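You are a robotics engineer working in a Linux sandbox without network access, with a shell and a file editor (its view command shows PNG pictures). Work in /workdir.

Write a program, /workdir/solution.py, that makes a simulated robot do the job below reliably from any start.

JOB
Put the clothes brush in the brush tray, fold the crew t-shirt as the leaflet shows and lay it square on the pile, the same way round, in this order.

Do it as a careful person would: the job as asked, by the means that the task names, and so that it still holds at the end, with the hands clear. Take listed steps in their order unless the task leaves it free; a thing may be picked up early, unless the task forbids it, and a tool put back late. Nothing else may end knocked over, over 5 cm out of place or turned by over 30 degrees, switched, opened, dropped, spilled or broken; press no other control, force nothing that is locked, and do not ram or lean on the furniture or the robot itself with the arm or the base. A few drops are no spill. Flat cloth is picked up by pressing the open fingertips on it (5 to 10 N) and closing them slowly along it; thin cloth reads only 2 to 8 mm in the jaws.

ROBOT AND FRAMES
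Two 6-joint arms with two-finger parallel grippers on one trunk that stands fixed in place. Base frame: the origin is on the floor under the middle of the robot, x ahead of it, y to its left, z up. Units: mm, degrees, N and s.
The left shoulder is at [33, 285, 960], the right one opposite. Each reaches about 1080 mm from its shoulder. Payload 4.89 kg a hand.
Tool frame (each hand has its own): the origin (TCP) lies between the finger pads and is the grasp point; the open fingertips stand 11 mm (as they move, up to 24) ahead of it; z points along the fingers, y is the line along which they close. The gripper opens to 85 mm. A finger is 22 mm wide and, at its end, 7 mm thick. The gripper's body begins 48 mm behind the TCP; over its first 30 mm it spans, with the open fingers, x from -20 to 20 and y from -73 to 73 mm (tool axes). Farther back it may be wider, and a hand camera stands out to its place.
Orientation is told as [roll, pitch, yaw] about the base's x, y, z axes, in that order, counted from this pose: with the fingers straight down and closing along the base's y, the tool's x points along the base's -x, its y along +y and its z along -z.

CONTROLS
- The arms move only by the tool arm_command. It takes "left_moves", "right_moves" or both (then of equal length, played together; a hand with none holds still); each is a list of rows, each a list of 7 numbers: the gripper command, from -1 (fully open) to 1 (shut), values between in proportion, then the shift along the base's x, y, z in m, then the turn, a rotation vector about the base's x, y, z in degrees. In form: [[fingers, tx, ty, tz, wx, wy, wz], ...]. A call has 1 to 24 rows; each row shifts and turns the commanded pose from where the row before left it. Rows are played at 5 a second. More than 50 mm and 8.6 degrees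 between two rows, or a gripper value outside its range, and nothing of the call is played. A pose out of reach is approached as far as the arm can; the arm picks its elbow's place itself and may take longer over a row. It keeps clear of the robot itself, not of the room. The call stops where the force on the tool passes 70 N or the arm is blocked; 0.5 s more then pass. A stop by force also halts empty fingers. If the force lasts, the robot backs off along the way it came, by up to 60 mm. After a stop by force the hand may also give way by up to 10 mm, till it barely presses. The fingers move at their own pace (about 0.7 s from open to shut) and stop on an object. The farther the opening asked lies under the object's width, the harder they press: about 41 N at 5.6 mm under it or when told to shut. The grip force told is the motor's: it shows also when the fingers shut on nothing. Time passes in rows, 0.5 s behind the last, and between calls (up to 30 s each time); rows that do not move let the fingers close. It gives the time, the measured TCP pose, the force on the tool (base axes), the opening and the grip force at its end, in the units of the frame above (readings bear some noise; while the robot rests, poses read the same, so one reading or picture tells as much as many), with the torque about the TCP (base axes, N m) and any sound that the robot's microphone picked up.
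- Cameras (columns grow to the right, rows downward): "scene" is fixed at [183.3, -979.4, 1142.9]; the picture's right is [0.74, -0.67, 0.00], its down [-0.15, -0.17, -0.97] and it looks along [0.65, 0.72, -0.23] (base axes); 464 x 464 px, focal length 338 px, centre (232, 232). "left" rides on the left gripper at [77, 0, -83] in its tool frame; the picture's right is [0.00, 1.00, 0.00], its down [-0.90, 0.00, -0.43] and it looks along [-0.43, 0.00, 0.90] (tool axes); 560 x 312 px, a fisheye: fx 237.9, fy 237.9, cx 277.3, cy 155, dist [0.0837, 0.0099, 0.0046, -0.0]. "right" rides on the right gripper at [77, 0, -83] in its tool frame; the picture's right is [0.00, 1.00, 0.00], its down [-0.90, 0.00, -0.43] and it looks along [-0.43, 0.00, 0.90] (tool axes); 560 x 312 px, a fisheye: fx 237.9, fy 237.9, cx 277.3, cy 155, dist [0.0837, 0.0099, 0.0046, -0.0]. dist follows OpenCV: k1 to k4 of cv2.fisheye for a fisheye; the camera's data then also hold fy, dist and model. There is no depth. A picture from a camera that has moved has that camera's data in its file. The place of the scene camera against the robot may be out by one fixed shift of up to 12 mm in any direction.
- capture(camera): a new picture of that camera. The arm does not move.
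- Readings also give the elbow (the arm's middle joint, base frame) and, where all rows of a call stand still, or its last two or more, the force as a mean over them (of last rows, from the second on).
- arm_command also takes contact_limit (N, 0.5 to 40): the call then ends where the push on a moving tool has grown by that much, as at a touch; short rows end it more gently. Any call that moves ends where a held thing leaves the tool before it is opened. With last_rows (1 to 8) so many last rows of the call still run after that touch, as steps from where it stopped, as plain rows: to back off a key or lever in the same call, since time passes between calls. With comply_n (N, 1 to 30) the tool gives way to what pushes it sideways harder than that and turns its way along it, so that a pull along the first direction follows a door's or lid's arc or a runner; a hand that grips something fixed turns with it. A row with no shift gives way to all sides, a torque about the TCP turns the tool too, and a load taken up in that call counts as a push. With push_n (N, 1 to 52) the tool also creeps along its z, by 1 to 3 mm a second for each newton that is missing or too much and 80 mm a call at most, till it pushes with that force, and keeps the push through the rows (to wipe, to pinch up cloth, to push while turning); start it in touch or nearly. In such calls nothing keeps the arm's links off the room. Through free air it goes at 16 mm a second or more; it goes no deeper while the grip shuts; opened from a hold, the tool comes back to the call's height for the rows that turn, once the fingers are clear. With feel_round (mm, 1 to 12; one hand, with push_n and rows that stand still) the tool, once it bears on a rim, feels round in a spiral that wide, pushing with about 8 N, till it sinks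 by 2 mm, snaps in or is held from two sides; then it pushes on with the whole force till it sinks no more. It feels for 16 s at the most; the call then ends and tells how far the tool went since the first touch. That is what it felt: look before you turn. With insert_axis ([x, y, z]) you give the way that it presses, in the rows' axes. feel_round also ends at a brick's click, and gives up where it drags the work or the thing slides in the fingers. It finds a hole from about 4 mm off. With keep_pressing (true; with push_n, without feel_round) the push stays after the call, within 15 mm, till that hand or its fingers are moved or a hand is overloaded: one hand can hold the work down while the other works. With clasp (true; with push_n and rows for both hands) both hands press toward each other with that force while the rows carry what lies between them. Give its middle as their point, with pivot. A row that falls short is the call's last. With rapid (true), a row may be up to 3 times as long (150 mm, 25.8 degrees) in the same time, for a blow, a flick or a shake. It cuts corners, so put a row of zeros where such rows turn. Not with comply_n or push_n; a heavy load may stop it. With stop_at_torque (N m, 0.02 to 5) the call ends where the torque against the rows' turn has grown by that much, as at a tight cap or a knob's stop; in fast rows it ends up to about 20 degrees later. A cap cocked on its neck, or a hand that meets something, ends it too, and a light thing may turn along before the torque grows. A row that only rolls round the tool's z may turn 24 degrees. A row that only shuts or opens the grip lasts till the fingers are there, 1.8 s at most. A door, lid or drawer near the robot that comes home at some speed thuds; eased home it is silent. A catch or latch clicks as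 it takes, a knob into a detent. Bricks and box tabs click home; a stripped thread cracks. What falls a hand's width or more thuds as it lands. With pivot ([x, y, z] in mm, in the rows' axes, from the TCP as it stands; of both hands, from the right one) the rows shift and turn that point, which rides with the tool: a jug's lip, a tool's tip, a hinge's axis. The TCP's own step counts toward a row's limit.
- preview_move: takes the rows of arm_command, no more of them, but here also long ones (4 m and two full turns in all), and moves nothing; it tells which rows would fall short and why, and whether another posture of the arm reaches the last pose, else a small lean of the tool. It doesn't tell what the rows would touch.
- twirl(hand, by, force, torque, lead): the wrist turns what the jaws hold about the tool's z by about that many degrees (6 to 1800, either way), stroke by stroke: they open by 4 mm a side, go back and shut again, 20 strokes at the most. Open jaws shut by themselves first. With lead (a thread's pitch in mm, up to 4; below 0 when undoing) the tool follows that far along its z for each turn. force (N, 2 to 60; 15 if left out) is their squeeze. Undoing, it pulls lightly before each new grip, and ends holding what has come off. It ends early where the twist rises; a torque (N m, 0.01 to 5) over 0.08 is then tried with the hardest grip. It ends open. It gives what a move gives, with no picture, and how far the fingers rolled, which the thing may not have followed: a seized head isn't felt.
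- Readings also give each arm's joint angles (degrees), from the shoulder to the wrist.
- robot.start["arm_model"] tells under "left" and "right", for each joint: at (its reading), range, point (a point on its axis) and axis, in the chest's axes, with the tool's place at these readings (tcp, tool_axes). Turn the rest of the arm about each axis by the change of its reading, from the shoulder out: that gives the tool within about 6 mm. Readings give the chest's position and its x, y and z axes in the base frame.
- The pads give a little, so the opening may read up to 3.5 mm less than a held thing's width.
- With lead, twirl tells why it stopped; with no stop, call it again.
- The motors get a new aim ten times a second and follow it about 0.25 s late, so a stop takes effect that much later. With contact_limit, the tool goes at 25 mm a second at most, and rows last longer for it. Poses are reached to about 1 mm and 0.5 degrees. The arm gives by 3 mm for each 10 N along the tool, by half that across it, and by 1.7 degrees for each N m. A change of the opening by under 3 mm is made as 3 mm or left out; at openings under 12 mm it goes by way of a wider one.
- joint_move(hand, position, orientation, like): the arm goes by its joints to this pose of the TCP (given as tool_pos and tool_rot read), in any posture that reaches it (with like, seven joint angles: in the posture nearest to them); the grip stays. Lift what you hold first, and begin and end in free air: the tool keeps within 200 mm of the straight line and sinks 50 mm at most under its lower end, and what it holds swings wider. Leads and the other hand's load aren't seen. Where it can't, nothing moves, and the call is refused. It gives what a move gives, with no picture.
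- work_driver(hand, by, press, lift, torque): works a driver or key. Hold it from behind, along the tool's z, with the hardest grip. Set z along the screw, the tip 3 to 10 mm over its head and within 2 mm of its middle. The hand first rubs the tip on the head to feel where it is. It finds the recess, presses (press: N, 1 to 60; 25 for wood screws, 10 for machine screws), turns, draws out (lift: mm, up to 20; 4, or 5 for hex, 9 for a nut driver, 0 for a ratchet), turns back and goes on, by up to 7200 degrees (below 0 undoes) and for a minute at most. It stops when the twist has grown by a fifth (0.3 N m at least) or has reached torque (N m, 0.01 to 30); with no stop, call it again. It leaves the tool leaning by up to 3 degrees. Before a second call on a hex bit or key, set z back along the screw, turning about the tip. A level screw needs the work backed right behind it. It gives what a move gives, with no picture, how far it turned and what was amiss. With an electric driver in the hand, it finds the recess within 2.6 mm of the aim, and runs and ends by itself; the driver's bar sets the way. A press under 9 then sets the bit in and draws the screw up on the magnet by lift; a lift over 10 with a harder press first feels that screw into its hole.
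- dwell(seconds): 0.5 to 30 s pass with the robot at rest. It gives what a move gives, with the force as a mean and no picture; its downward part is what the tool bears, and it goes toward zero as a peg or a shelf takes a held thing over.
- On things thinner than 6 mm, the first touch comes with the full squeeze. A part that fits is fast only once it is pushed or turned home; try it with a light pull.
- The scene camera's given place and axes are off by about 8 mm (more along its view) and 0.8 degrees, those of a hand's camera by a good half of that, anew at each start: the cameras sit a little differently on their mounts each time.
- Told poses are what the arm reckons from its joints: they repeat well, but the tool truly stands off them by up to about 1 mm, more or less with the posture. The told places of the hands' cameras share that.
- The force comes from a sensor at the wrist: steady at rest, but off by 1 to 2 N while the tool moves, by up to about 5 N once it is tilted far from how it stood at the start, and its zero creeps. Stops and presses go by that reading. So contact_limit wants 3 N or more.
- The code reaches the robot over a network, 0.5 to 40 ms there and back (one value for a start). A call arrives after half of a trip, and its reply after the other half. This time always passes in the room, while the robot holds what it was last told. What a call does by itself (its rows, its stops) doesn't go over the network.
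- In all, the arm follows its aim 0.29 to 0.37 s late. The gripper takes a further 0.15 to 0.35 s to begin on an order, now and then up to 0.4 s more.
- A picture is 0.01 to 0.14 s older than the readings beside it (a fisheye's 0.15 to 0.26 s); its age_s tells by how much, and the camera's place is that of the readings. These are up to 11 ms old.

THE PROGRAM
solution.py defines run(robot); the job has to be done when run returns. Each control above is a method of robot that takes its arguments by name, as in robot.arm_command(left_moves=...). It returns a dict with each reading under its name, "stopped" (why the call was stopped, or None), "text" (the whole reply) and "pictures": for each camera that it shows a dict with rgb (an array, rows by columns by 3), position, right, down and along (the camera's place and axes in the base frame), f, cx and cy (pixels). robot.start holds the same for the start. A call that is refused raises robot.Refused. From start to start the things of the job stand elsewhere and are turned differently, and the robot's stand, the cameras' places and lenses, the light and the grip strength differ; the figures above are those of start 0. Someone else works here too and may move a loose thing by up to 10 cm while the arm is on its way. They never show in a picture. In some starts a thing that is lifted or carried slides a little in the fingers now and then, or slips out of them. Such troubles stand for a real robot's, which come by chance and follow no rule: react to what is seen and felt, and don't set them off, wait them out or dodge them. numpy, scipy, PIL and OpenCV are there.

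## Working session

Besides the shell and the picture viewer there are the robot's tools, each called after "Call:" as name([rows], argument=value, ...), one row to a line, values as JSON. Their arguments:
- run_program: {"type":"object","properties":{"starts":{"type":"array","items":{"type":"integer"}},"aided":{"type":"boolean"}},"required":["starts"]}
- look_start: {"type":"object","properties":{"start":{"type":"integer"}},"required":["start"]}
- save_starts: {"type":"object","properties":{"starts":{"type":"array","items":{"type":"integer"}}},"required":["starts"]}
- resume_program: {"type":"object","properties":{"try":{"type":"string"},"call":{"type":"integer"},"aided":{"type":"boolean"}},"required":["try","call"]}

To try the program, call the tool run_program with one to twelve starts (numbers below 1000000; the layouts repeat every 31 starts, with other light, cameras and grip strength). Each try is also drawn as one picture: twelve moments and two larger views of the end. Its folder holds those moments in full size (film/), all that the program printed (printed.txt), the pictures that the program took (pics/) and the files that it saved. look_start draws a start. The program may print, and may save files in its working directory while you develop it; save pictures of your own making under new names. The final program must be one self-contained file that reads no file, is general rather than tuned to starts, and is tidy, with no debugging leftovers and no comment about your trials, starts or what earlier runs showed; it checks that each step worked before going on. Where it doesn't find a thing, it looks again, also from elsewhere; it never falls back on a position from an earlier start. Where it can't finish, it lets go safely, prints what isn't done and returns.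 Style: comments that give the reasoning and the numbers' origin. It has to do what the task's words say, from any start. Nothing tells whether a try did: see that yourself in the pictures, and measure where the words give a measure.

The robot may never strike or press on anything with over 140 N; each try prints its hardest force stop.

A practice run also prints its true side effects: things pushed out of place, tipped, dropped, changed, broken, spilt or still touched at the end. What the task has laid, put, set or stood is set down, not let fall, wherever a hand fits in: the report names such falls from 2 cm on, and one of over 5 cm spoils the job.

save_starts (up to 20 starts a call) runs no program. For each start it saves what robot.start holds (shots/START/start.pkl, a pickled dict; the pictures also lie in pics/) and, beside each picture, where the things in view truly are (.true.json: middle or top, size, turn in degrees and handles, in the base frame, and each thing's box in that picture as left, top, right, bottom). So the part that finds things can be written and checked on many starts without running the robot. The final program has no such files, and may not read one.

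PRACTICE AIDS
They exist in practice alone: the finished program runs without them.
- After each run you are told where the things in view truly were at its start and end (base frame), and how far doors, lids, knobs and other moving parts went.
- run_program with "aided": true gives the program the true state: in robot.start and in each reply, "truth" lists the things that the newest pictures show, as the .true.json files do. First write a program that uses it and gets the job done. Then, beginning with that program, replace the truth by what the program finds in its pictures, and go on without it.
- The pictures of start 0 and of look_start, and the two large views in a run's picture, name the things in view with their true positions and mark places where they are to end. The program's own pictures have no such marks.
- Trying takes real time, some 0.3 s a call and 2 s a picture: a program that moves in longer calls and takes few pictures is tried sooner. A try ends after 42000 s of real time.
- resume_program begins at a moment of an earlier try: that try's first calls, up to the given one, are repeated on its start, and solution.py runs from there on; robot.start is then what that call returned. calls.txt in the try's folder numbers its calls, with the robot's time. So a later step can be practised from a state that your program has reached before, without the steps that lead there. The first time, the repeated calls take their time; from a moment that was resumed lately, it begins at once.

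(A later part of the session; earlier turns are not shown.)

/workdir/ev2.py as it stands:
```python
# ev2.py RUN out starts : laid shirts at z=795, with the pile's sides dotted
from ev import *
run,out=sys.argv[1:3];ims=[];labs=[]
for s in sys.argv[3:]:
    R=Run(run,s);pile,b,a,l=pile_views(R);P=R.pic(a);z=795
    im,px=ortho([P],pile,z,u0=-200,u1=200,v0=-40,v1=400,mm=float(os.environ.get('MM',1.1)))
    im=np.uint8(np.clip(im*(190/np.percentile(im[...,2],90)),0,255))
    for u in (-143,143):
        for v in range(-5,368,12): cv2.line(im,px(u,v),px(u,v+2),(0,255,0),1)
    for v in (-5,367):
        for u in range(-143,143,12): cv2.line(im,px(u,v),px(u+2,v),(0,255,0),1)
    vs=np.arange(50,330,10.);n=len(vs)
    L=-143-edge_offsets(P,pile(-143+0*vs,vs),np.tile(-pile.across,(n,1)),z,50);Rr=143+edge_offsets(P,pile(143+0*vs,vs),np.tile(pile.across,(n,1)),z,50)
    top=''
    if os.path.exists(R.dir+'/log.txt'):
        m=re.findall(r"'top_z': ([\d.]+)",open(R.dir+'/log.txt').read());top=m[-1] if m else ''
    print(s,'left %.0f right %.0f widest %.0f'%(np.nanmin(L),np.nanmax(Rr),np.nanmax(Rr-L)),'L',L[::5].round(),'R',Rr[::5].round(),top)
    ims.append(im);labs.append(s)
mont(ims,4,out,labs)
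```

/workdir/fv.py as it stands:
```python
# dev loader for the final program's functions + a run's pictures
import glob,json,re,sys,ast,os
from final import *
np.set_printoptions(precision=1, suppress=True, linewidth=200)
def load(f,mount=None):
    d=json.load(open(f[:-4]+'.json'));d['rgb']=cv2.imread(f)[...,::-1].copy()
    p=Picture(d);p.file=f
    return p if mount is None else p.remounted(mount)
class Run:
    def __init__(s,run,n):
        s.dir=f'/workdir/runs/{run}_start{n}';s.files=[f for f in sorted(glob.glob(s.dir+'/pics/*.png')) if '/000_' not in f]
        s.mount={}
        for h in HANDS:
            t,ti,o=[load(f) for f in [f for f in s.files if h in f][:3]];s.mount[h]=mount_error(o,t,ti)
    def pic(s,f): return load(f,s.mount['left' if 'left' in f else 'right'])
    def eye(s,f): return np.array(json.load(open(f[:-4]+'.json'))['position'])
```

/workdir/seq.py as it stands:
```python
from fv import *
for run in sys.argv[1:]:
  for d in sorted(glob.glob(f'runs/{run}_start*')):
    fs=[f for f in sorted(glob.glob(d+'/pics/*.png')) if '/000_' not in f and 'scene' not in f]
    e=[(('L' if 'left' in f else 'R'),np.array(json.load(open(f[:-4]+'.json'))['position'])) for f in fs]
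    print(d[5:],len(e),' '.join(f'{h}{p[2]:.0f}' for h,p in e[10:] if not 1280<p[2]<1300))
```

```bash
cd /workdir; S="7132 7167 7201 7235 7267 7299 7334 7370 7402 7436 7468 7501"; python3 ev2.py 041 v/e41.png $S; python3 seq.py 041; cmp solution.py runs/041_start7501/solution.py && echo same; wc -l solution.py
```

```text
7132 left -152 right 149 widest 297 L [-142. -149. -152. -147. -145. -142.] R [148. 148. 144. 140. 135. 135.] 
7167 left -142 right 153 widest 294 L [  nan -142. -139. -137. -133. -133.] R [151. 151. 148. 143. 143. 139.] 
7201 left -161 right 144 widest 304 L [-141. -145. -157. -159. -156. -145.] R [136. 142. 141. 143. 143. 134.] 
7235 left -153 right 147 widest 300 L [-140. -153. -152. -147. -146. -147.] R [140. 145. 144. 144. 137. 137.] 
7267 left -155 right 159 widest 315 L [  nan -155. -153. -146. -147. -145.] R [152. 157. 153. 147. 143. 143.] 
7299 left -152 right 147 widest 298 L [-145. -151. -148. -144. -144. -141.] R [143. 146. 142. 141. 138. 140.] 
7334 left -147 right 155 widest 301 L [-146. -146. -144. -143. -143. -142.] R [150. 155. 154. 146. 142. 139.] 
7370 left -143 right 159 widest 302 L [  nan -142. -142. -139. -137. -135.] R [153. 156. 152. 147. 142. 141.] 
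7402 left -149 right 152 widest 299 L [-145. -146. -147. -138. -141. -135.] R [146. 151. 146. 142. 140. 140.] 
7436 left -150 right 152 widest 302 L [-148. -150. -148. -142. -138. -137.] R [148. 151. 146. 143. 140. 136.] 
7468 left -145 right 153 widest 297 L [-140. -145. -143. -141. -141. -139.] R [151. 152. 149. 144. 141. 142.] 
7501 left -149 right 160 widest 308 L [-142. -149. -147. -147. -142. -143.] R [151. 159. 153. 144. 138. 136.] 
041_start7132 53 R1026 L988 L1046 L1059 L1059 R1230 L1080 R1057 L882 L877 R1241 R839 R882 L849 R841 L1104 R1093 R1229 R1228 L882 R850 R1230 R1229 L1059 L1060
041_start7167 53 R1027 L981 L1046 L1060 L1059 R1228 L1079 R1048 L881 L876 R1244 R850 R882 L842 R834 L1095 R1085 R1231 R1230 L880 R852 R1230 R1230 L1058 L1060
041_start7201 54 R1026 L982 L1047 L1061 L1060 R1229 L1080 R1079 L882 L877 R1249 R846 L882 R882 L848 R841 L1104 R1092 R1228 R1228 L882 R850 R1229 R1228 L1060 L1060
041_start7235 54 R1026 L985 L1047 L1059 L1059 R1230 L1079 R1071 L881 L876 R1248 R847 L879 R882 L844 R840 L1102 R1094 R1230 R1230 L880 R852 R1231 R1231 L1057 L1057
041_start7267 55 R1026 L981 L1046 L1060 L1060 R1229 L1080 R1051 L882 L876 R1248 R854 R881 L842 R833 L1092 R1079 R1229 R1228 L883 R849 R1231 R1231 L1061 L1061
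041_start7299 53 R1026 L982 L1046 L1060 L1060 R1229 L1080 R1071 L881 L877 R1249 R848 R880 L847 R840 L1105 R1093 R1228 R1227 L882 R849 R1228 R1228 L1058 L1059
041_start7334 54 R1027 L989 L1046 L1060 L1060 R1229 L1081 R1081 L882 L878 R1251 R855 R882 L839 R831 L1095 R1083 R1232 R1232 L883 R854 R1230 R1229 L1054 L1060 L1061
041_start7370 57 R1026 L988 L1060 L987 L1046 L1061 L1056 R1230 L1081 R1038 L882 L876 R1244 R856 R882 L843 R833 L1095 R1082 R1231 R1230 L884 R852 R1230 R1230 L1051 L1055
041_start7402 54 R1027 L988 L1046 L1060 L1059 R1228 L1079 R1064 L882 L877 R1249 R848 L881 R882 L847 R841 L1102 R1091 R1229 R1229 L881 R851 R1229 R1228 L1058 L1059
041_start7436 53 R1026 L985 L1046 L1060 L1060 R1228 L1080 R1047 L882 L876 R1248 R855 R881 L843 R833 L1094 R1082 R1229 R1228 L881 R849 R1230 R1229 L1057 L1058
041_start7468 57 R1027 L981 L1060 L986 L1047 L1060 L1060 R1229 L1079 R1075 L882 L877 R1248 R848 R881 L847 R840 L1106 R1092 R1228 R1228 L882 R849 R1229 R1228 L1059 L1060
041_start7501 54 R1027 L981 L1045 L1060 L1061 R1229 L1080 R1071 L882 L877 R1249 R846 L881 R881 L848 R840 L1103 R1091 R1229 R1228 L882 R850 R1229 R1229 L1059 L1060
same
1534 solution.py
```

View /workdir/v/e41.png

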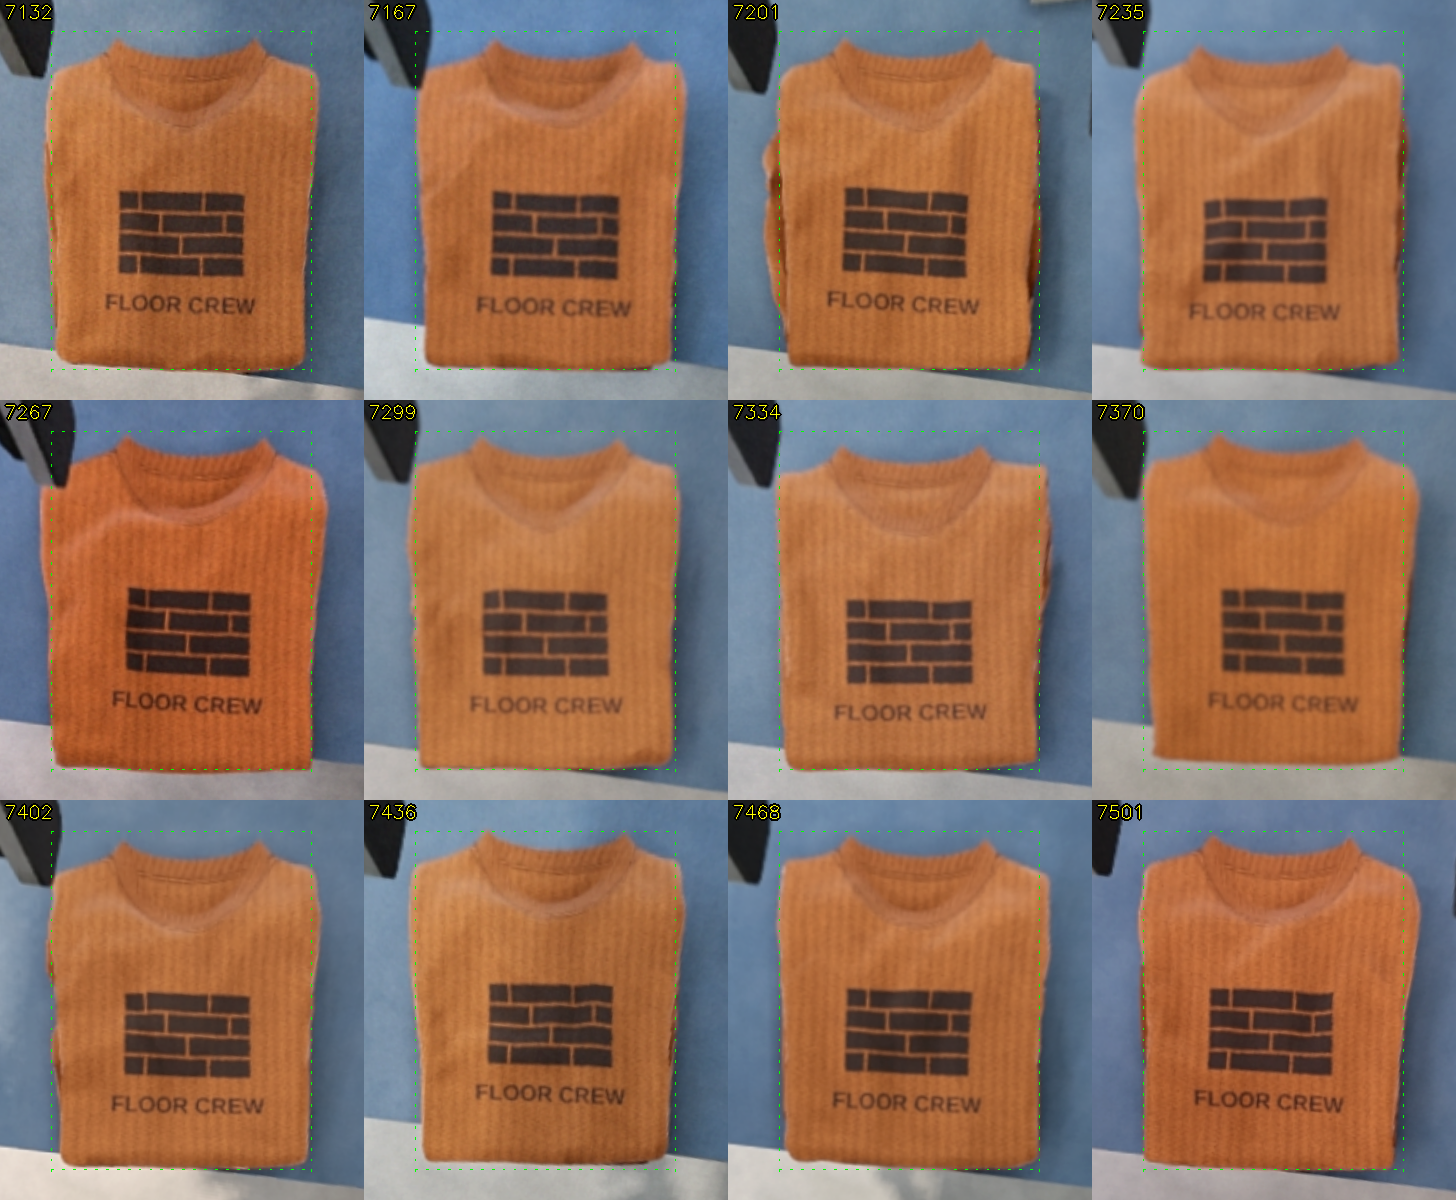

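```bash
cd /workdir; for s in 7267 7334 7370 7468; do echo "=== $s"; ls runs/041_start$s; cat runs/041_start$s/printed.txt; done; echo; sed -n 1,40p runs/041_start7370/calls.txt; cat ev2.py
```

```text
=== 7267
calls.txt
film
film.png
pics
printed.txt
solution.py
Folded: 300 mm wide at the collar, 296 at the crease, 361 long.
Laid: -5 mm across and -8 along from its place, overhanging by 16.
Done.
=== 7334
calls.txt
film
film.png
pics
printed.txt
solution.py
Folded: 277 mm wide at the collar, 287 at the crease, 355 long.
Laid: -5 mm across and 2 along from its place, overhanging by 12.
Done.
=== 7370
calls.txt
film
film.png
pics
printed.txt
solution.py
Folded: 283 mm wide at the collar, 283 at the crease, 353 long.
Laid: 2 mm across and -9 along from its place, overhanging by 16.
Done.
=== 7468
calls.txt
film
film.png
pics
printed.txt
solution.py
Folded: 286 mm wide at the collar, 289 at the crease, 360 long.
Laid: 2 mm across and -8 along from its place, overhanging by 10.
Done.

1 3.1 s arm_command
2 3.1 s capture
3 3.2 s capture
4 6.5 s arm_command
5 6.5 s capture
6 6.6 s capture
7 8.5 s arm_command
8 8.5 s capture
9 8.5 s capture
10 10.8 s arm_command
11 10.9 s capture
12 10.9 s capture
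13 12.4 s arm_command
14 12.4 s capture
15 12.5 s capture
16 13.9 s arm_command
17 13.9 s capture
18 14.0 s capture
19 16.6 s arm_command
20 19.2 s arm_command
21 19.3 s capture
22 20.8 s arm_command
23 22.8 s arm_command
24 24.8 s arm_command
25 25.9 s arm_command
26 28.1 s arm_command
27 31.0 s arm_command
28 32.3 s arm_command
29 34.5 s arm_command
30 37.2 s arm_command
31 37.2 s capture
32 37.3 s capture
33 40.1 s arm_command
34 42.4 s arm_command
35 44.4 s arm_command
36 44.4 s capture
37 45.9 s arm_command
38 47.9 s arm_command
39 50.0 s arm_command
40 51.2 s arm_command
# ev2.py RUN out starts : laid shirts at z=795, with the pile's sides dotted
from ev import *
run,out=sys.argv[1:3];ims=[];labs=[]
for s in sys.argv[3:]:
    R=Run(run,s);pile,b,a,l=pile_views(R);P=R.pic(a);z=795
    im,px=ortho([P],pile,z,u0=-200,u1=200,v0=-40,v1=400,mm=float(os.environ.get('MM',1.1)))
    im=np.uint8(np.clip(im*(190/np.percentile(im[...,2],90)),0,255))
    for u in (-143,143):
        for v in range(-5,368,12): cv2.line(im,px(u,v),px(u,v+2),(0,255,0),1)
    for v in (-5,367):
        for u in range(-143,143,12): cv2.line(im,px(u,v),px(u+2,v),(0,255,0),1)
    vs=np.arange(50,330,10.);n=len(vs)
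    L=-143-edge_offsets(P,pile(-143+0*vs,vs),np.tile(-pile.across,(n,1)),z,50);Rr=143+edge_offsets(P,pile(143+0*vs,vs),np.tile(pile.across,(n,1)),z,50)
    top=''
    if os.path.exists(R.dir+'/log.txt'):
        m=re.findall(r"'top_z': ([\d.]+)",open(R.dir+'/log.txt').read());top=m[-1] if m else ''
    print(s,'left %.0f right %.0f widest %.0f'%(np.nanmin(L),np.nanmax(Rr),np.nanmax(Rr-L)),'L',L[::5].round(),'R',Rr[::5].round(),top)
    ims.append(im);labs.append(s)
mont(ims,4,out,labs)
```

```bash
cd /workdir; grep -n "def " solution.py | sed -n 1,140p; ls runs/041_start7370/pics | head -40; ls runs/041_start7468/pics | head -40; sed -n 40,80p runs/041_start7370/calls.txt; cat seq.py
```

```text
48:def vec(*values):
55:def heading(degrees):
59:def bearing(direction):
63:def distance(a, b):
67:def at(xy, z):
73:def mirrored(point, a, b):
93:    def about(place, point, angle):
98:    def pose(self):
102:    def up(self):
106:    def across(self):
109:    def __call__(self, u, v):
112:    def of(self, xy):
116:    def moved(self, x, y, angle):
128:def top_edge(u):
132:def shoulders(far, near):
145:    def corners(self):
156:    def corners(self):
171:    def cuff(self, corner):
174:    def corners(self):
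190:    def widths(self):
194:    def length(self):
197:    def corners(self):
208:    def corners(self):
212:def outline(shape):
216:def over(pile, xy, margin):
227:    def __init__(self, data):
244:    def remounted(self, mount):
251:    def pixel(self, points):
260:    def sample(self, image, points):
266:    def shading(self, points):
271:def edge_offsets(picture, points, normals, z, span):
284:def along_outline(shape, counts):
294:def fit_outline(pictures, guess, doubt, z, spans=(60, 45, 30, 20, 14, 14), within=6, hidden=None):
342:def unhidden(picture, points):
349:def common_spots(first, second):
367:def mount_error(first, *others):
380:    def landing(picture, spots, mount):
385:    def misses(mount):
395:def plan_view(pictures, z):
409:def is_cloth(score, rgb):
414:def blobs(mask, smallest, opening=3):
425:    def __init__(self, rim, near_angle=0.0):
431:    def like(self, size, tolerance):
436:def find_table(pictures):
449:def find_tray(pictures, edge, left_end, near_angle):
471:def find_brush(pictures, edge):
506:def fit_pile(pictures, guess):
514:def find_pile(pictures):
522:def find_heap(pictures, pile):
528:def find_neck(picture, pile):
548:def chest(picture, frame, z, margin=0):
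556:def find_chest(picture, pattern, guess, z, margin=60):
583:def swung(turn, tilt, toward):
588:def tool(yaw=0.0, tilt=0.0, toward=0.0):
593:def stretch(hand, tip, turn):
602:def first_in_reach(hand, tip, turns, reach):
607:def outward(hand, tip):
612:def leaning(hand, tip, yaw, toward=None, least=0):
618:def pitched(hand, tip, yaw, lean, pitch):
624:def eased(hand, tip, turn):
629:def roll(hand, tip, turn):
635:def eye_at(eye, yaw=0.0, tilt=7.5, aside=0.0):
648:    def __init__(self, robot):
654:    def measured(self, hand):
658:    def tip(self, hand):
661:    def turn(self, hand):
664:    def gap(self, hand):
667:    def holds(self, hand):
670:    def push(self, hand):
674:    def picture(self, hand):
677:    def legs(self, ways, hands, step):
700:    def rows(self, legs, hands):
716:    def command(self, rows, options):
727:    def play(self, legs, hands, batch, options):
743:    def move(self, *ways, step=45.0, batch=14, **options):
766:    def set_jaws(self, hands, gap):
772:def sink(turn, gap):
793:    def tip(self):
796:    def wider(self):
802:def bite(hand, point, inward, yaw, depth, gap, layers, least_lean=0):
819:def press(arms, spots):
841:def pinch(arms, spots, thickness=EMPTY):
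859:def carry(arms, *ways, **options):
866:def let_go(arms, hands, gap, onward=(0, 0)):
874:def carry_flap(arms, goals, yaws, onward):
890:def pinch_end(arms, shirt, inset, depth, gap, layers, force=Spot.force, thickness=EMPTY):
923:    def __init__(self, robot):
933:    def look(self, **goals):
938:    def overview(self, left=380, right=-300, x=600):
942:    def search(self, what, finder, left=380, right=-300):
950:    def survey(self):
962:    def see_tray(self, pictures):
965:    def look_into_tray(self):
981:    def stow_brush(self):
983:        def brush_and_pictures(pictures):
1011:    def holds_brush(self, hand):
1014:    def take_brush(self, hand, top, angle, fallen):
1047:    def free_spot(self, pictures):
1061:    def set_brush_down(self, hand, tip, angle):
1069:    def brush_into_tray(self, hanging):
1080:    def shift_tray(self, centre, angle):
1084:        def wall(middle, facing, outside, up, gap=None):
1107:    def park_tray(self):
1112:    def return_tray(self):
1120:    def fit_shirt(self, pictures, guesses, doubt, z, covered=lambda xy: False):
1122:        def hidden(xy):
1128:    def measure(self, guesses, doubt, z):
1135:    def pile_side(self):
1139:    def take_from_heap(self):
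1161:    def shoulder_lies_flat(self):
1169:    def spread(self):
1176:        def holding(cuff, hem, aside=0):
1182:        def hanging(x):
1186:        def lying(x, height):
1224:    def fold_far_side(self):
1237:    def slide(self, goal, points, doubt, z):
1260:    def push_away(self):
1273:    def fold_near_side(self):
1297:    def draw_near(self):
1307:    def fold_hem(self):
1318:        def way(frame, along, height, aside, pitch=0):
1345:    def views_of_pile(self, guess):
1351:    def search_pile(self):
1355:    def see_pile(self, guess):
1363:    def see_laid_shirt(self, guess):
1371:    def push_pile(self, goal):
1387:        def pose(part, back=0.0, up=0.0):
1400:    def bring_pile(self):
1414:    def lay_on_pile(self):
1428:        def holding(place, yaw, height, pitch, laid=False):
1451:    def pat_flat(self):
1462:    def check_square(self):
1475:    def return_pile(self):
1489:    def leave(self):
1503:def run(robot):
000_left.json
000_left.png
000_right.json
000_right.png
000_scene.json
000_scene.png
002_left.json
002_left.png
003_right.json
003_right.png
006_left.json
006_left.png
007_right.json
007_right.png
009_left.json
009_left.png
010_right.json
010_right.png
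012_left.json
012_left.png
013_right.json
013_right.png
016_left.json
016_left.png
017_right.json
017_right.png
019_left.json
019_left.png
020_right.json
020_right.png
024_right.json
024_right.png
037_left.json
037_left.png
038_right.json
038_right.png
043_left.json
043_left.png
056_left.json
056_left.png
000_left.json
000_left.png
000_right.json
000_right.png
000_scene.json
000_scene.png
002_left.json
002_left.png
003_right.json
003_right.png
006_left.json
006_left.png
007_right.json
007_right.png
009_left.json
009_left.png
010_right.json
010_right.png
012_left.json
012_left.png
013_right.json
013_right.png
016_left.json
016_left.png
017_right.json
017_right.png
019_left.json
019_left.png
020_right.json
020_right.png
024_right.json
024_right.png
037_left.json
037_left.png
038_right.json
038_right.png
043_left.json
043_left.png
054_left.json
054_left.png
40 51.2 s arm_command
41 52.7 s dwell
42 54.7 s arm_command
43 56.6 s arm_command
44 59.7 s arm_command
45 62.8 s arm_command
46 62.8 s capture
47 65.8 s arm_command
48 65.9 s capture
49 65.9 s capture
50 68.8 s arm_command
51 71.2 s arm_command
52 73.2 s arm_command
53 73.3 s capture
54 75.5 s arm_command
55 78.9 s arm_command
56 79.8 s arm_command
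57 81.2 s arm_command
58 82.9 s arm_command
59 85.0 s arm_command
60 86.2 s arm_command
61 89.4 s arm_command
62 89.4 s capture
63 92.2 s arm_command
64 94.5 s arm_command
65 97.4 s arm_command
66 98.6 s arm_command
67 100.5 s arm_command
68 104.0 s arm_command
69 104.0 s capture
70 106.6 s arm_command
71 108.2 s arm_command
72 109.6 s arm_command
73 112.0 s arm_command
74 114.3 s arm_command
75 116.1 s arm_command
76 119.2 s arm_command
77 119.2 s capture
78 122.9 s arm_command
79 122.9 s capture
80 123.0 s capture
from fv import *
for run in sys.argv[1:]:
  for d in sorted(glob.glob(f'runs/{run}_start*')):
    fs=[f for f in sorted(glob.glob(d+'/pics/*.png')) if '/000_' not in f and 'scene' not in f]
    e=[(('L' if 'left' in f else 'R'),np.array(json.load(open(f[:-4]+'.json'))['position'])) for f in fs]
    print(d[5:],len(e),' '.join(f'{h}{p[2]:.0f}' for h,p in e[10:] if not 1280<p[2]<1300))
```

```bash
cd /workdir; awk '/^def stow_brush/,/^def [a-z_]*\(/{print}' solution.py | head -5; grep -n -i "brush" solution.py | head -80
```

```text
1:"""Put the clothes brush in its tray, fold the t-shirt as the leaflet shows and lay it on the pile.
28:BRUSH_SIZE, BRUSH_HEIGHT = (130.0, 42.0), 33.0
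410:    """The brush's wood scores almost as high as the cloth, but it is yellower."""
471:def find_brush(pictures, edge):
472:    """The middle of the brush's top and the bearing of its length.
477:    z = PILE_TOP + BRUSH_HEIGHT
494:                ray, shrink = at(box.centre, z) - picture.eye, BRUSH_SIZE[0] / box.size[0]
496:                if box.like(vec(*BRUSH_SIZE) / shrink, tolerance) and 40 - 5 * tolerance < height - TABLE < 140:
498:                    level = min(TABLE + BRUSH_HEIGHT + 2, z, key=lambda level: abs(level - height))
926:        self.tray = self.tray_home = self.brush_in_tray = None
960:    # ---- brush and tray
966:        """See from straight above where the tray is and whether both ends of the brush lie in it."""
967:        self.brush_in_tray = False
974:        if brush := find_brush(pictures, self.edge):
975:            top, angle = brush
976:            ends = top[:2] + np.outer([1, -1], heading(angle)) * BRUSH_SIZE[0] / 2 - self.tray.centre
979:            self.brush_in_tray = np.all(along_and_across < vec(TRAY_SIZE[0], TRAY_SIZE[1] - BRUSH_SIZE[1]) / 2 + 6)
981:    def stow_brush(self):
982:        """Only the left hand reaches the tray; where it doesn't reach the brush, the right one brings that nearer."""
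983:        def brush_and_pictures(pictures):
984:            found = find_brush(pictures, self.edge)
989:            top, angle, pictures = self.search('the brush', brush_and_pictures)
993:                hanging = self.take_brush(hand, top, angle, fallen)
995:                    self.brush_into_tray(hanging)
997:                    self.set_brush_down(hand, at(spot, TABLE + hanging), 0)
1000:            # The jaws open just wide of the brush at first, as they may be between the tray's walls.
1001:            arms.set_jaws([hand], min(max(arms.gap(hand), BRUSH_SIZE[1]) + 14, OPEN))
1004:                # A brush that has fallen against the tray can hide its outline until it is taken up again.
1007:                if self.brush_in_tray:
1009:        raise GiveUp('the brush does not get into the tray')
1011:    def holds_brush(self, hand):
1014:    def take_brush(self, hand, top, angle, fallen):
1015:        """Lift the brush. Returns how far its underside is below the tip, or None if it wasn't taken."""
1021:            found = find_brush(self.look(**{hand: (hover, leaning(hand, hover, angle), OPEN)}), self.edge)
1028:        turn, depth = leaning(hand, top, angle), BRUSH_HEIGHT - 9
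1033:            top, depth = at(top, arms.tip(hand)[2] - sink(turn, 0)), BRUSH_HEIGHT / 2
1036:        gap = BRUSH_SIZE[1] + (28 if distance(top[:2], self.tray.centre) > TRAY_SIZE[0] else 14)
1041:        if not self.holds_brush(hand):
1043:        hanging = arms.tip(hand)[2] - top[2] + BRUSH_HEIGHT
1048:        """The clearest bit of table, for the brush lying along x, that both hands reach upright."""
1053:            if room[index] < BRUSH_SIZE[1] / 2 + 5:
1059:        raise GiveUp('there is no free place to pass the brush to the left hand')
1061:    def set_brush_down(self, hand, tip, angle):
1062:        """Carry the brush over tip and lower it until it touches."""
1065:        if not self.holds_brush(hand):
1066:            raise Slipped('the brush slipped out of the fingers')
1069:    def brush_into_tray(self, hanging):
1070:        """The tray may have been moved too, so it is looked at first, from beside it where the brush hides nothing."""
1078:        self.set_brush_down('left', at(spot, TABLE + 4 + hanging), self.tray.angle - 180)
1088:        # The jaws open 21 mm to pass between wall and brush. After a miss they aim a little to either side.
1115:        if not self.brush_in_tray:
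1116:            self.flaws.append('the brush is no longer seen in the tray')
1507:        ('put the brush in the tray', job.stow_brush),
```

```bash
cd /workdir; sed -n 960,1118p solution.py; python3 - <<'E'
from fv import *
import json,glob,cv2,numpy as np
for s in ('7370','7468'):
    d=f'runs/041_start{s}/pics/'
    fs=[f for f in sorted(glob.glob(d+'*.png')) if 'scene' not in f and '/000_' not in f][12:21]
    ims=[]
    for f in fs:
        im=cv2.imread(f);p=json.load(open(f[:-4]+'.json'))['position']
        cv2.putText(im,f"{s} {f.split('/')[-1][:-4]} {np.round(p).astype(int)}",(4,16),0,0.5,(0,255,255),1)
        ims.append(im)
    cv2.imwrite(f'v/br{s}.png',np.vstack([np.hstack(ims[i:i+3]) for i in (0,3,6)]))
E
```

```text
    # ---- brush and tray

    def see_tray(self, pictures):
        return find_tray(pictures, self.edge, self.left_end, self.tray.angle if self.tray else 90)

    def look_into_tray(self):
        """See from straight above where the tray is and whether both ends of the brush lie in it."""
        self.brush_in_tray = False
        for _ in range(3):
            pictures = self.look(left=eye_at(at(self.tray.centre, TABLE + 320), tilt=-10))
            tray, before = self.see_tray(pictures), self.tray
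            self.tray = tray or self.search('the tray', self.see_tray)
            if tray and distance(tray.centre, before.centre) < 45:
                break
        if brush := find_brush(pictures, self.edge):
            top, angle = brush
            ends = top[:2] + np.outer([1, -1], heading(angle)) * BRUSH_SIZE[0] / 2 - self.tray.centre
            along_and_across = np.abs(ends @ np.transpose([heading(self.tray.angle), heading(self.tray.angle + 90)]))
            # The ends are seen to about 6 mm.
            self.brush_in_tray = np.all(along_and_across < vec(TRAY_SIZE[0], TRAY_SIZE[1] - BRUSH_SIZE[1]) / 2 + 6)

    def stow_brush(self):
        """Only the left hand reaches the tray; where it doesn't reach the brush, the right one brings that nearer."""
        def brush_and_pictures(pictures):
            found = find_brush(pictures, self.edge)
            return found and (*found, pictures)

        arms, fallen = self.arms, False
        for _ in range(7):
            top, angle, pictures = self.search('the brush', brush_and_pictures)
            hand = 'left' if stretch('left', top - 25 * UP, tool(angle)) < REACH + 16 else 'right'
            spot = None if hand == 'left' else self.free_spot(pictures)
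            try:
                hanging = self.take_brush(hand, top, angle, fallen)
                if hanging and hand == 'left':
                    self.brush_into_tray(hanging)
                elif hanging:
                    self.set_brush_down(hand, at(spot, TABLE + hanging), 0)
            except Slipped:
                fallen = True
            # The jaws open just wide of the brush at first, as they may be between the tray's walls.
            arms.set_jaws([hand], min(max(arms.gap(hand), BRUSH_SIZE[1]) + 14, OPEN))
            arms.move({hand: (at(arms.tip(hand), max(arms.tip(hand)[2], TABLE + 150)),)}, {hand: (None, None, OPEN)})
            if hand == 'left':
                # A brush that has fallen against the tray can hide its outline until it is taken up again.
                with suppress(Unseen):
                    self.look_into_tray()
                if self.brush_in_tray:
                    return
        raise GiveUp('the brush does not get into the tray')

    def holds_brush(self, hand):
        return 28 < self.arms.gap(hand) < 50

    def take_brush(self, hand, top, angle, fallen):
        """Lift the brush. Returns how far its underside is below the tip, or None if it wasn't taken."""
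        arms = self.arms
        arms.move({other: REST[other] for other in HANDS if other != hand})
        # It may have been moved meanwhile, so it is followed until two looks agree.
        for _ in range(3):
            hover = top + 108 * UP
            found = find_brush(self.look(**{hand: (hover, leaning(hand, hover, angle), OPEN)}), self.edge)
            if not found:
                return None
            before, (top, angle) = top, found
            if distance(top, before) < 20:
                break
        # The fingertips go down beside it to 9 mm over what it lies on.
        turn, depth = leaning(hand, top, angle), BRUSH_HEIGHT - 9
        if fallen:
            # It may lie among folds of any height: its top is felt for, and only its upper half is gripped.
            arms.move({hand: (at(top, max(top[2] + 25, TABLE + 95)), turn, 0)})
            arms.move({hand: (at(top, TABLE + 25),)}, step=5, contact_limit=4)
            top, depth = at(top, arms.tip(hand)[2] - sink(turn, 0)), BRUSH_HEIGHT / 2
            arms.move({hand: (top + 10 * UP,)})
        # They keep 14 mm off its sides, or 7 mm where the tray's walls may be in their way. A touch is a miss.
        gap = BRUSH_SIZE[1] + (28 if distance(top[:2], self.tray.centre) > TRAY_SIZE[0] else 14)
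        arms.move({hand: (top + 10 * UP, turn, gap)})
        if arms.move({hand: (top - depth * UP,)}, contact_limit=8):
            return None
        arms.set_jaws([hand], 0)
        if not self.holds_brush(hand):
            return None
        hanging = arms.tip(hand)[2] - top[2] + BRUSH_HEIGHT
        arms.move({hand: (at(arms.tip(hand), max(top[2] + 10, TABLE + 100)),)}, step=30)
        return hanging

    def free_spot(self, pictures):
        """The clearest bit of table, for the brush lying along x, that both hands reach upright."""
        room = CELL * cv2.distanceTransform(np.uint8(plan_view(pictures, TABLE)[0] < 0.2), cv2.DIST_L2, 5)
        room = cv2.erode(room, np.ones((int(80 / CELL), 1)))[::4, ::4].ravel()
        spots = GRID[::4, ::4].reshape(-1, 2)
        for index in np.argsort(-room):
            if room[index] < BRUSH_SIZE[1] / 2 + 5:
                break
            x, y = spot = spots[index]
            reached = (stretch(hand, at(spot, TABLE + 10), tool()) < REACH + 8 for hand in HANDS)
            if x < 900 and abs(y) < 330 and all(reached):
                return spot
        raise GiveUp('there is no free place to pass the brush to the left hand')

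    def set_brush_down(self, hand, tip, angle):
        """Carry the brush over tip and lower it until it touches."""
        arms = self.arms
        arms.move({hand: (at(tip, arms.tip(hand)[2]), tool(angle))}, {hand: (tip + 30 * UP,)})
        if not self.holds_brush(hand):
            raise Slipped('the brush slipped out of the fingers')
        arms.move({hand: (tip - 14 * UP,)}, step=3.2, contact_limit=4)

    def brush_into_tray(self, hanging):
        """The tray may have been moved too, so it is looked at first, from beside it where the brush hides nothing."""
        for offset in ((40, -200, 200), (0, -240, 300), (60, -130, 330)):
            tray = self.see_tray(self.look(left=(at(self.tray.centre, TABLE) + offset, tool())))
            if tray:
                self.tray = tray
                break
        # 10 mm off the middle leaves room for a finger at the tray's left wall; its floor is 4 mm thick.
        spot = self.tray.centre - 10 * heading(self.tray.angle)
        self.set_brush_down('left', at(spot, TABLE + 4 + hanging), self.tray.angle - 180)

    def shift_tray(self, centre, angle):
        """Draw the tray, just seen from above, to a new place by one end wall."""
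        arms = self.arms

        def wall(middle, facing, outside, up, gap=None):
            tip = at(middle + heading(facing) * (TRAY_SIZE[0] / 2 + outside), TABLE + 10 + up)
            return {'left': (tip, tool(facing - 90), gap)}

        # The jaws open 21 mm to pass between wall and brush. After a miss they aim a little to either side.
        for outside in (0, 4, -3, 8, 0):
            tray = self.tray
            arms.move(wall(tray.centre, tray.angle, outside, 60, gap=21), wall(tray.centre, tray.angle, outside, 22))
            with suppress(Slipped):
                if not arms.move(wall(tray.centre, tray.angle, outside, 0), contact_limit=5):
                    arms.set_jaws(['left'], 0)
                if arms.holds('left') and arms.gap('left') < 10:
                    # It swings round only where its corners are clear of both the shirt and the table's end.
                    clear = wall(vec(self.edge + 115, self.left_end - 150), min(angle, tray.angle), outside, 2)
                    goal = wall(centre, angle, outside, 2)
                    arms.move(*([clear, goal] if abs(angle - tray.angle) > 45 else [goal]))
                    tray.centre, tray.angle = centre.copy(), angle
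            arms.move({'left': (None, None, 21)}, {'left': (arms.tip('left') + 60 * UP,)})
            self.look_into_tray()
            if distance(centre, self.tray.centre) + abs(angle - self.tray.angle) < 18:
                return
        raise GiveUp('the tray does not move')

    def park_tray(self):
        """Lengthwise at the table's left end it takes the least room."""
        self.tray_home = self.tray.centre.copy(), self.tray.angle
        self.shift_tray(vec(self.edge + 115, self.left_end - 50), 180)

    def return_tray(self):
        self.look_into_tray()
        self.shift_tray(*self.tray_home)
        if not self.brush_in_tray:
            self.flaws.append('the brush is no longer seen in the tray')

    # ---- folding
```

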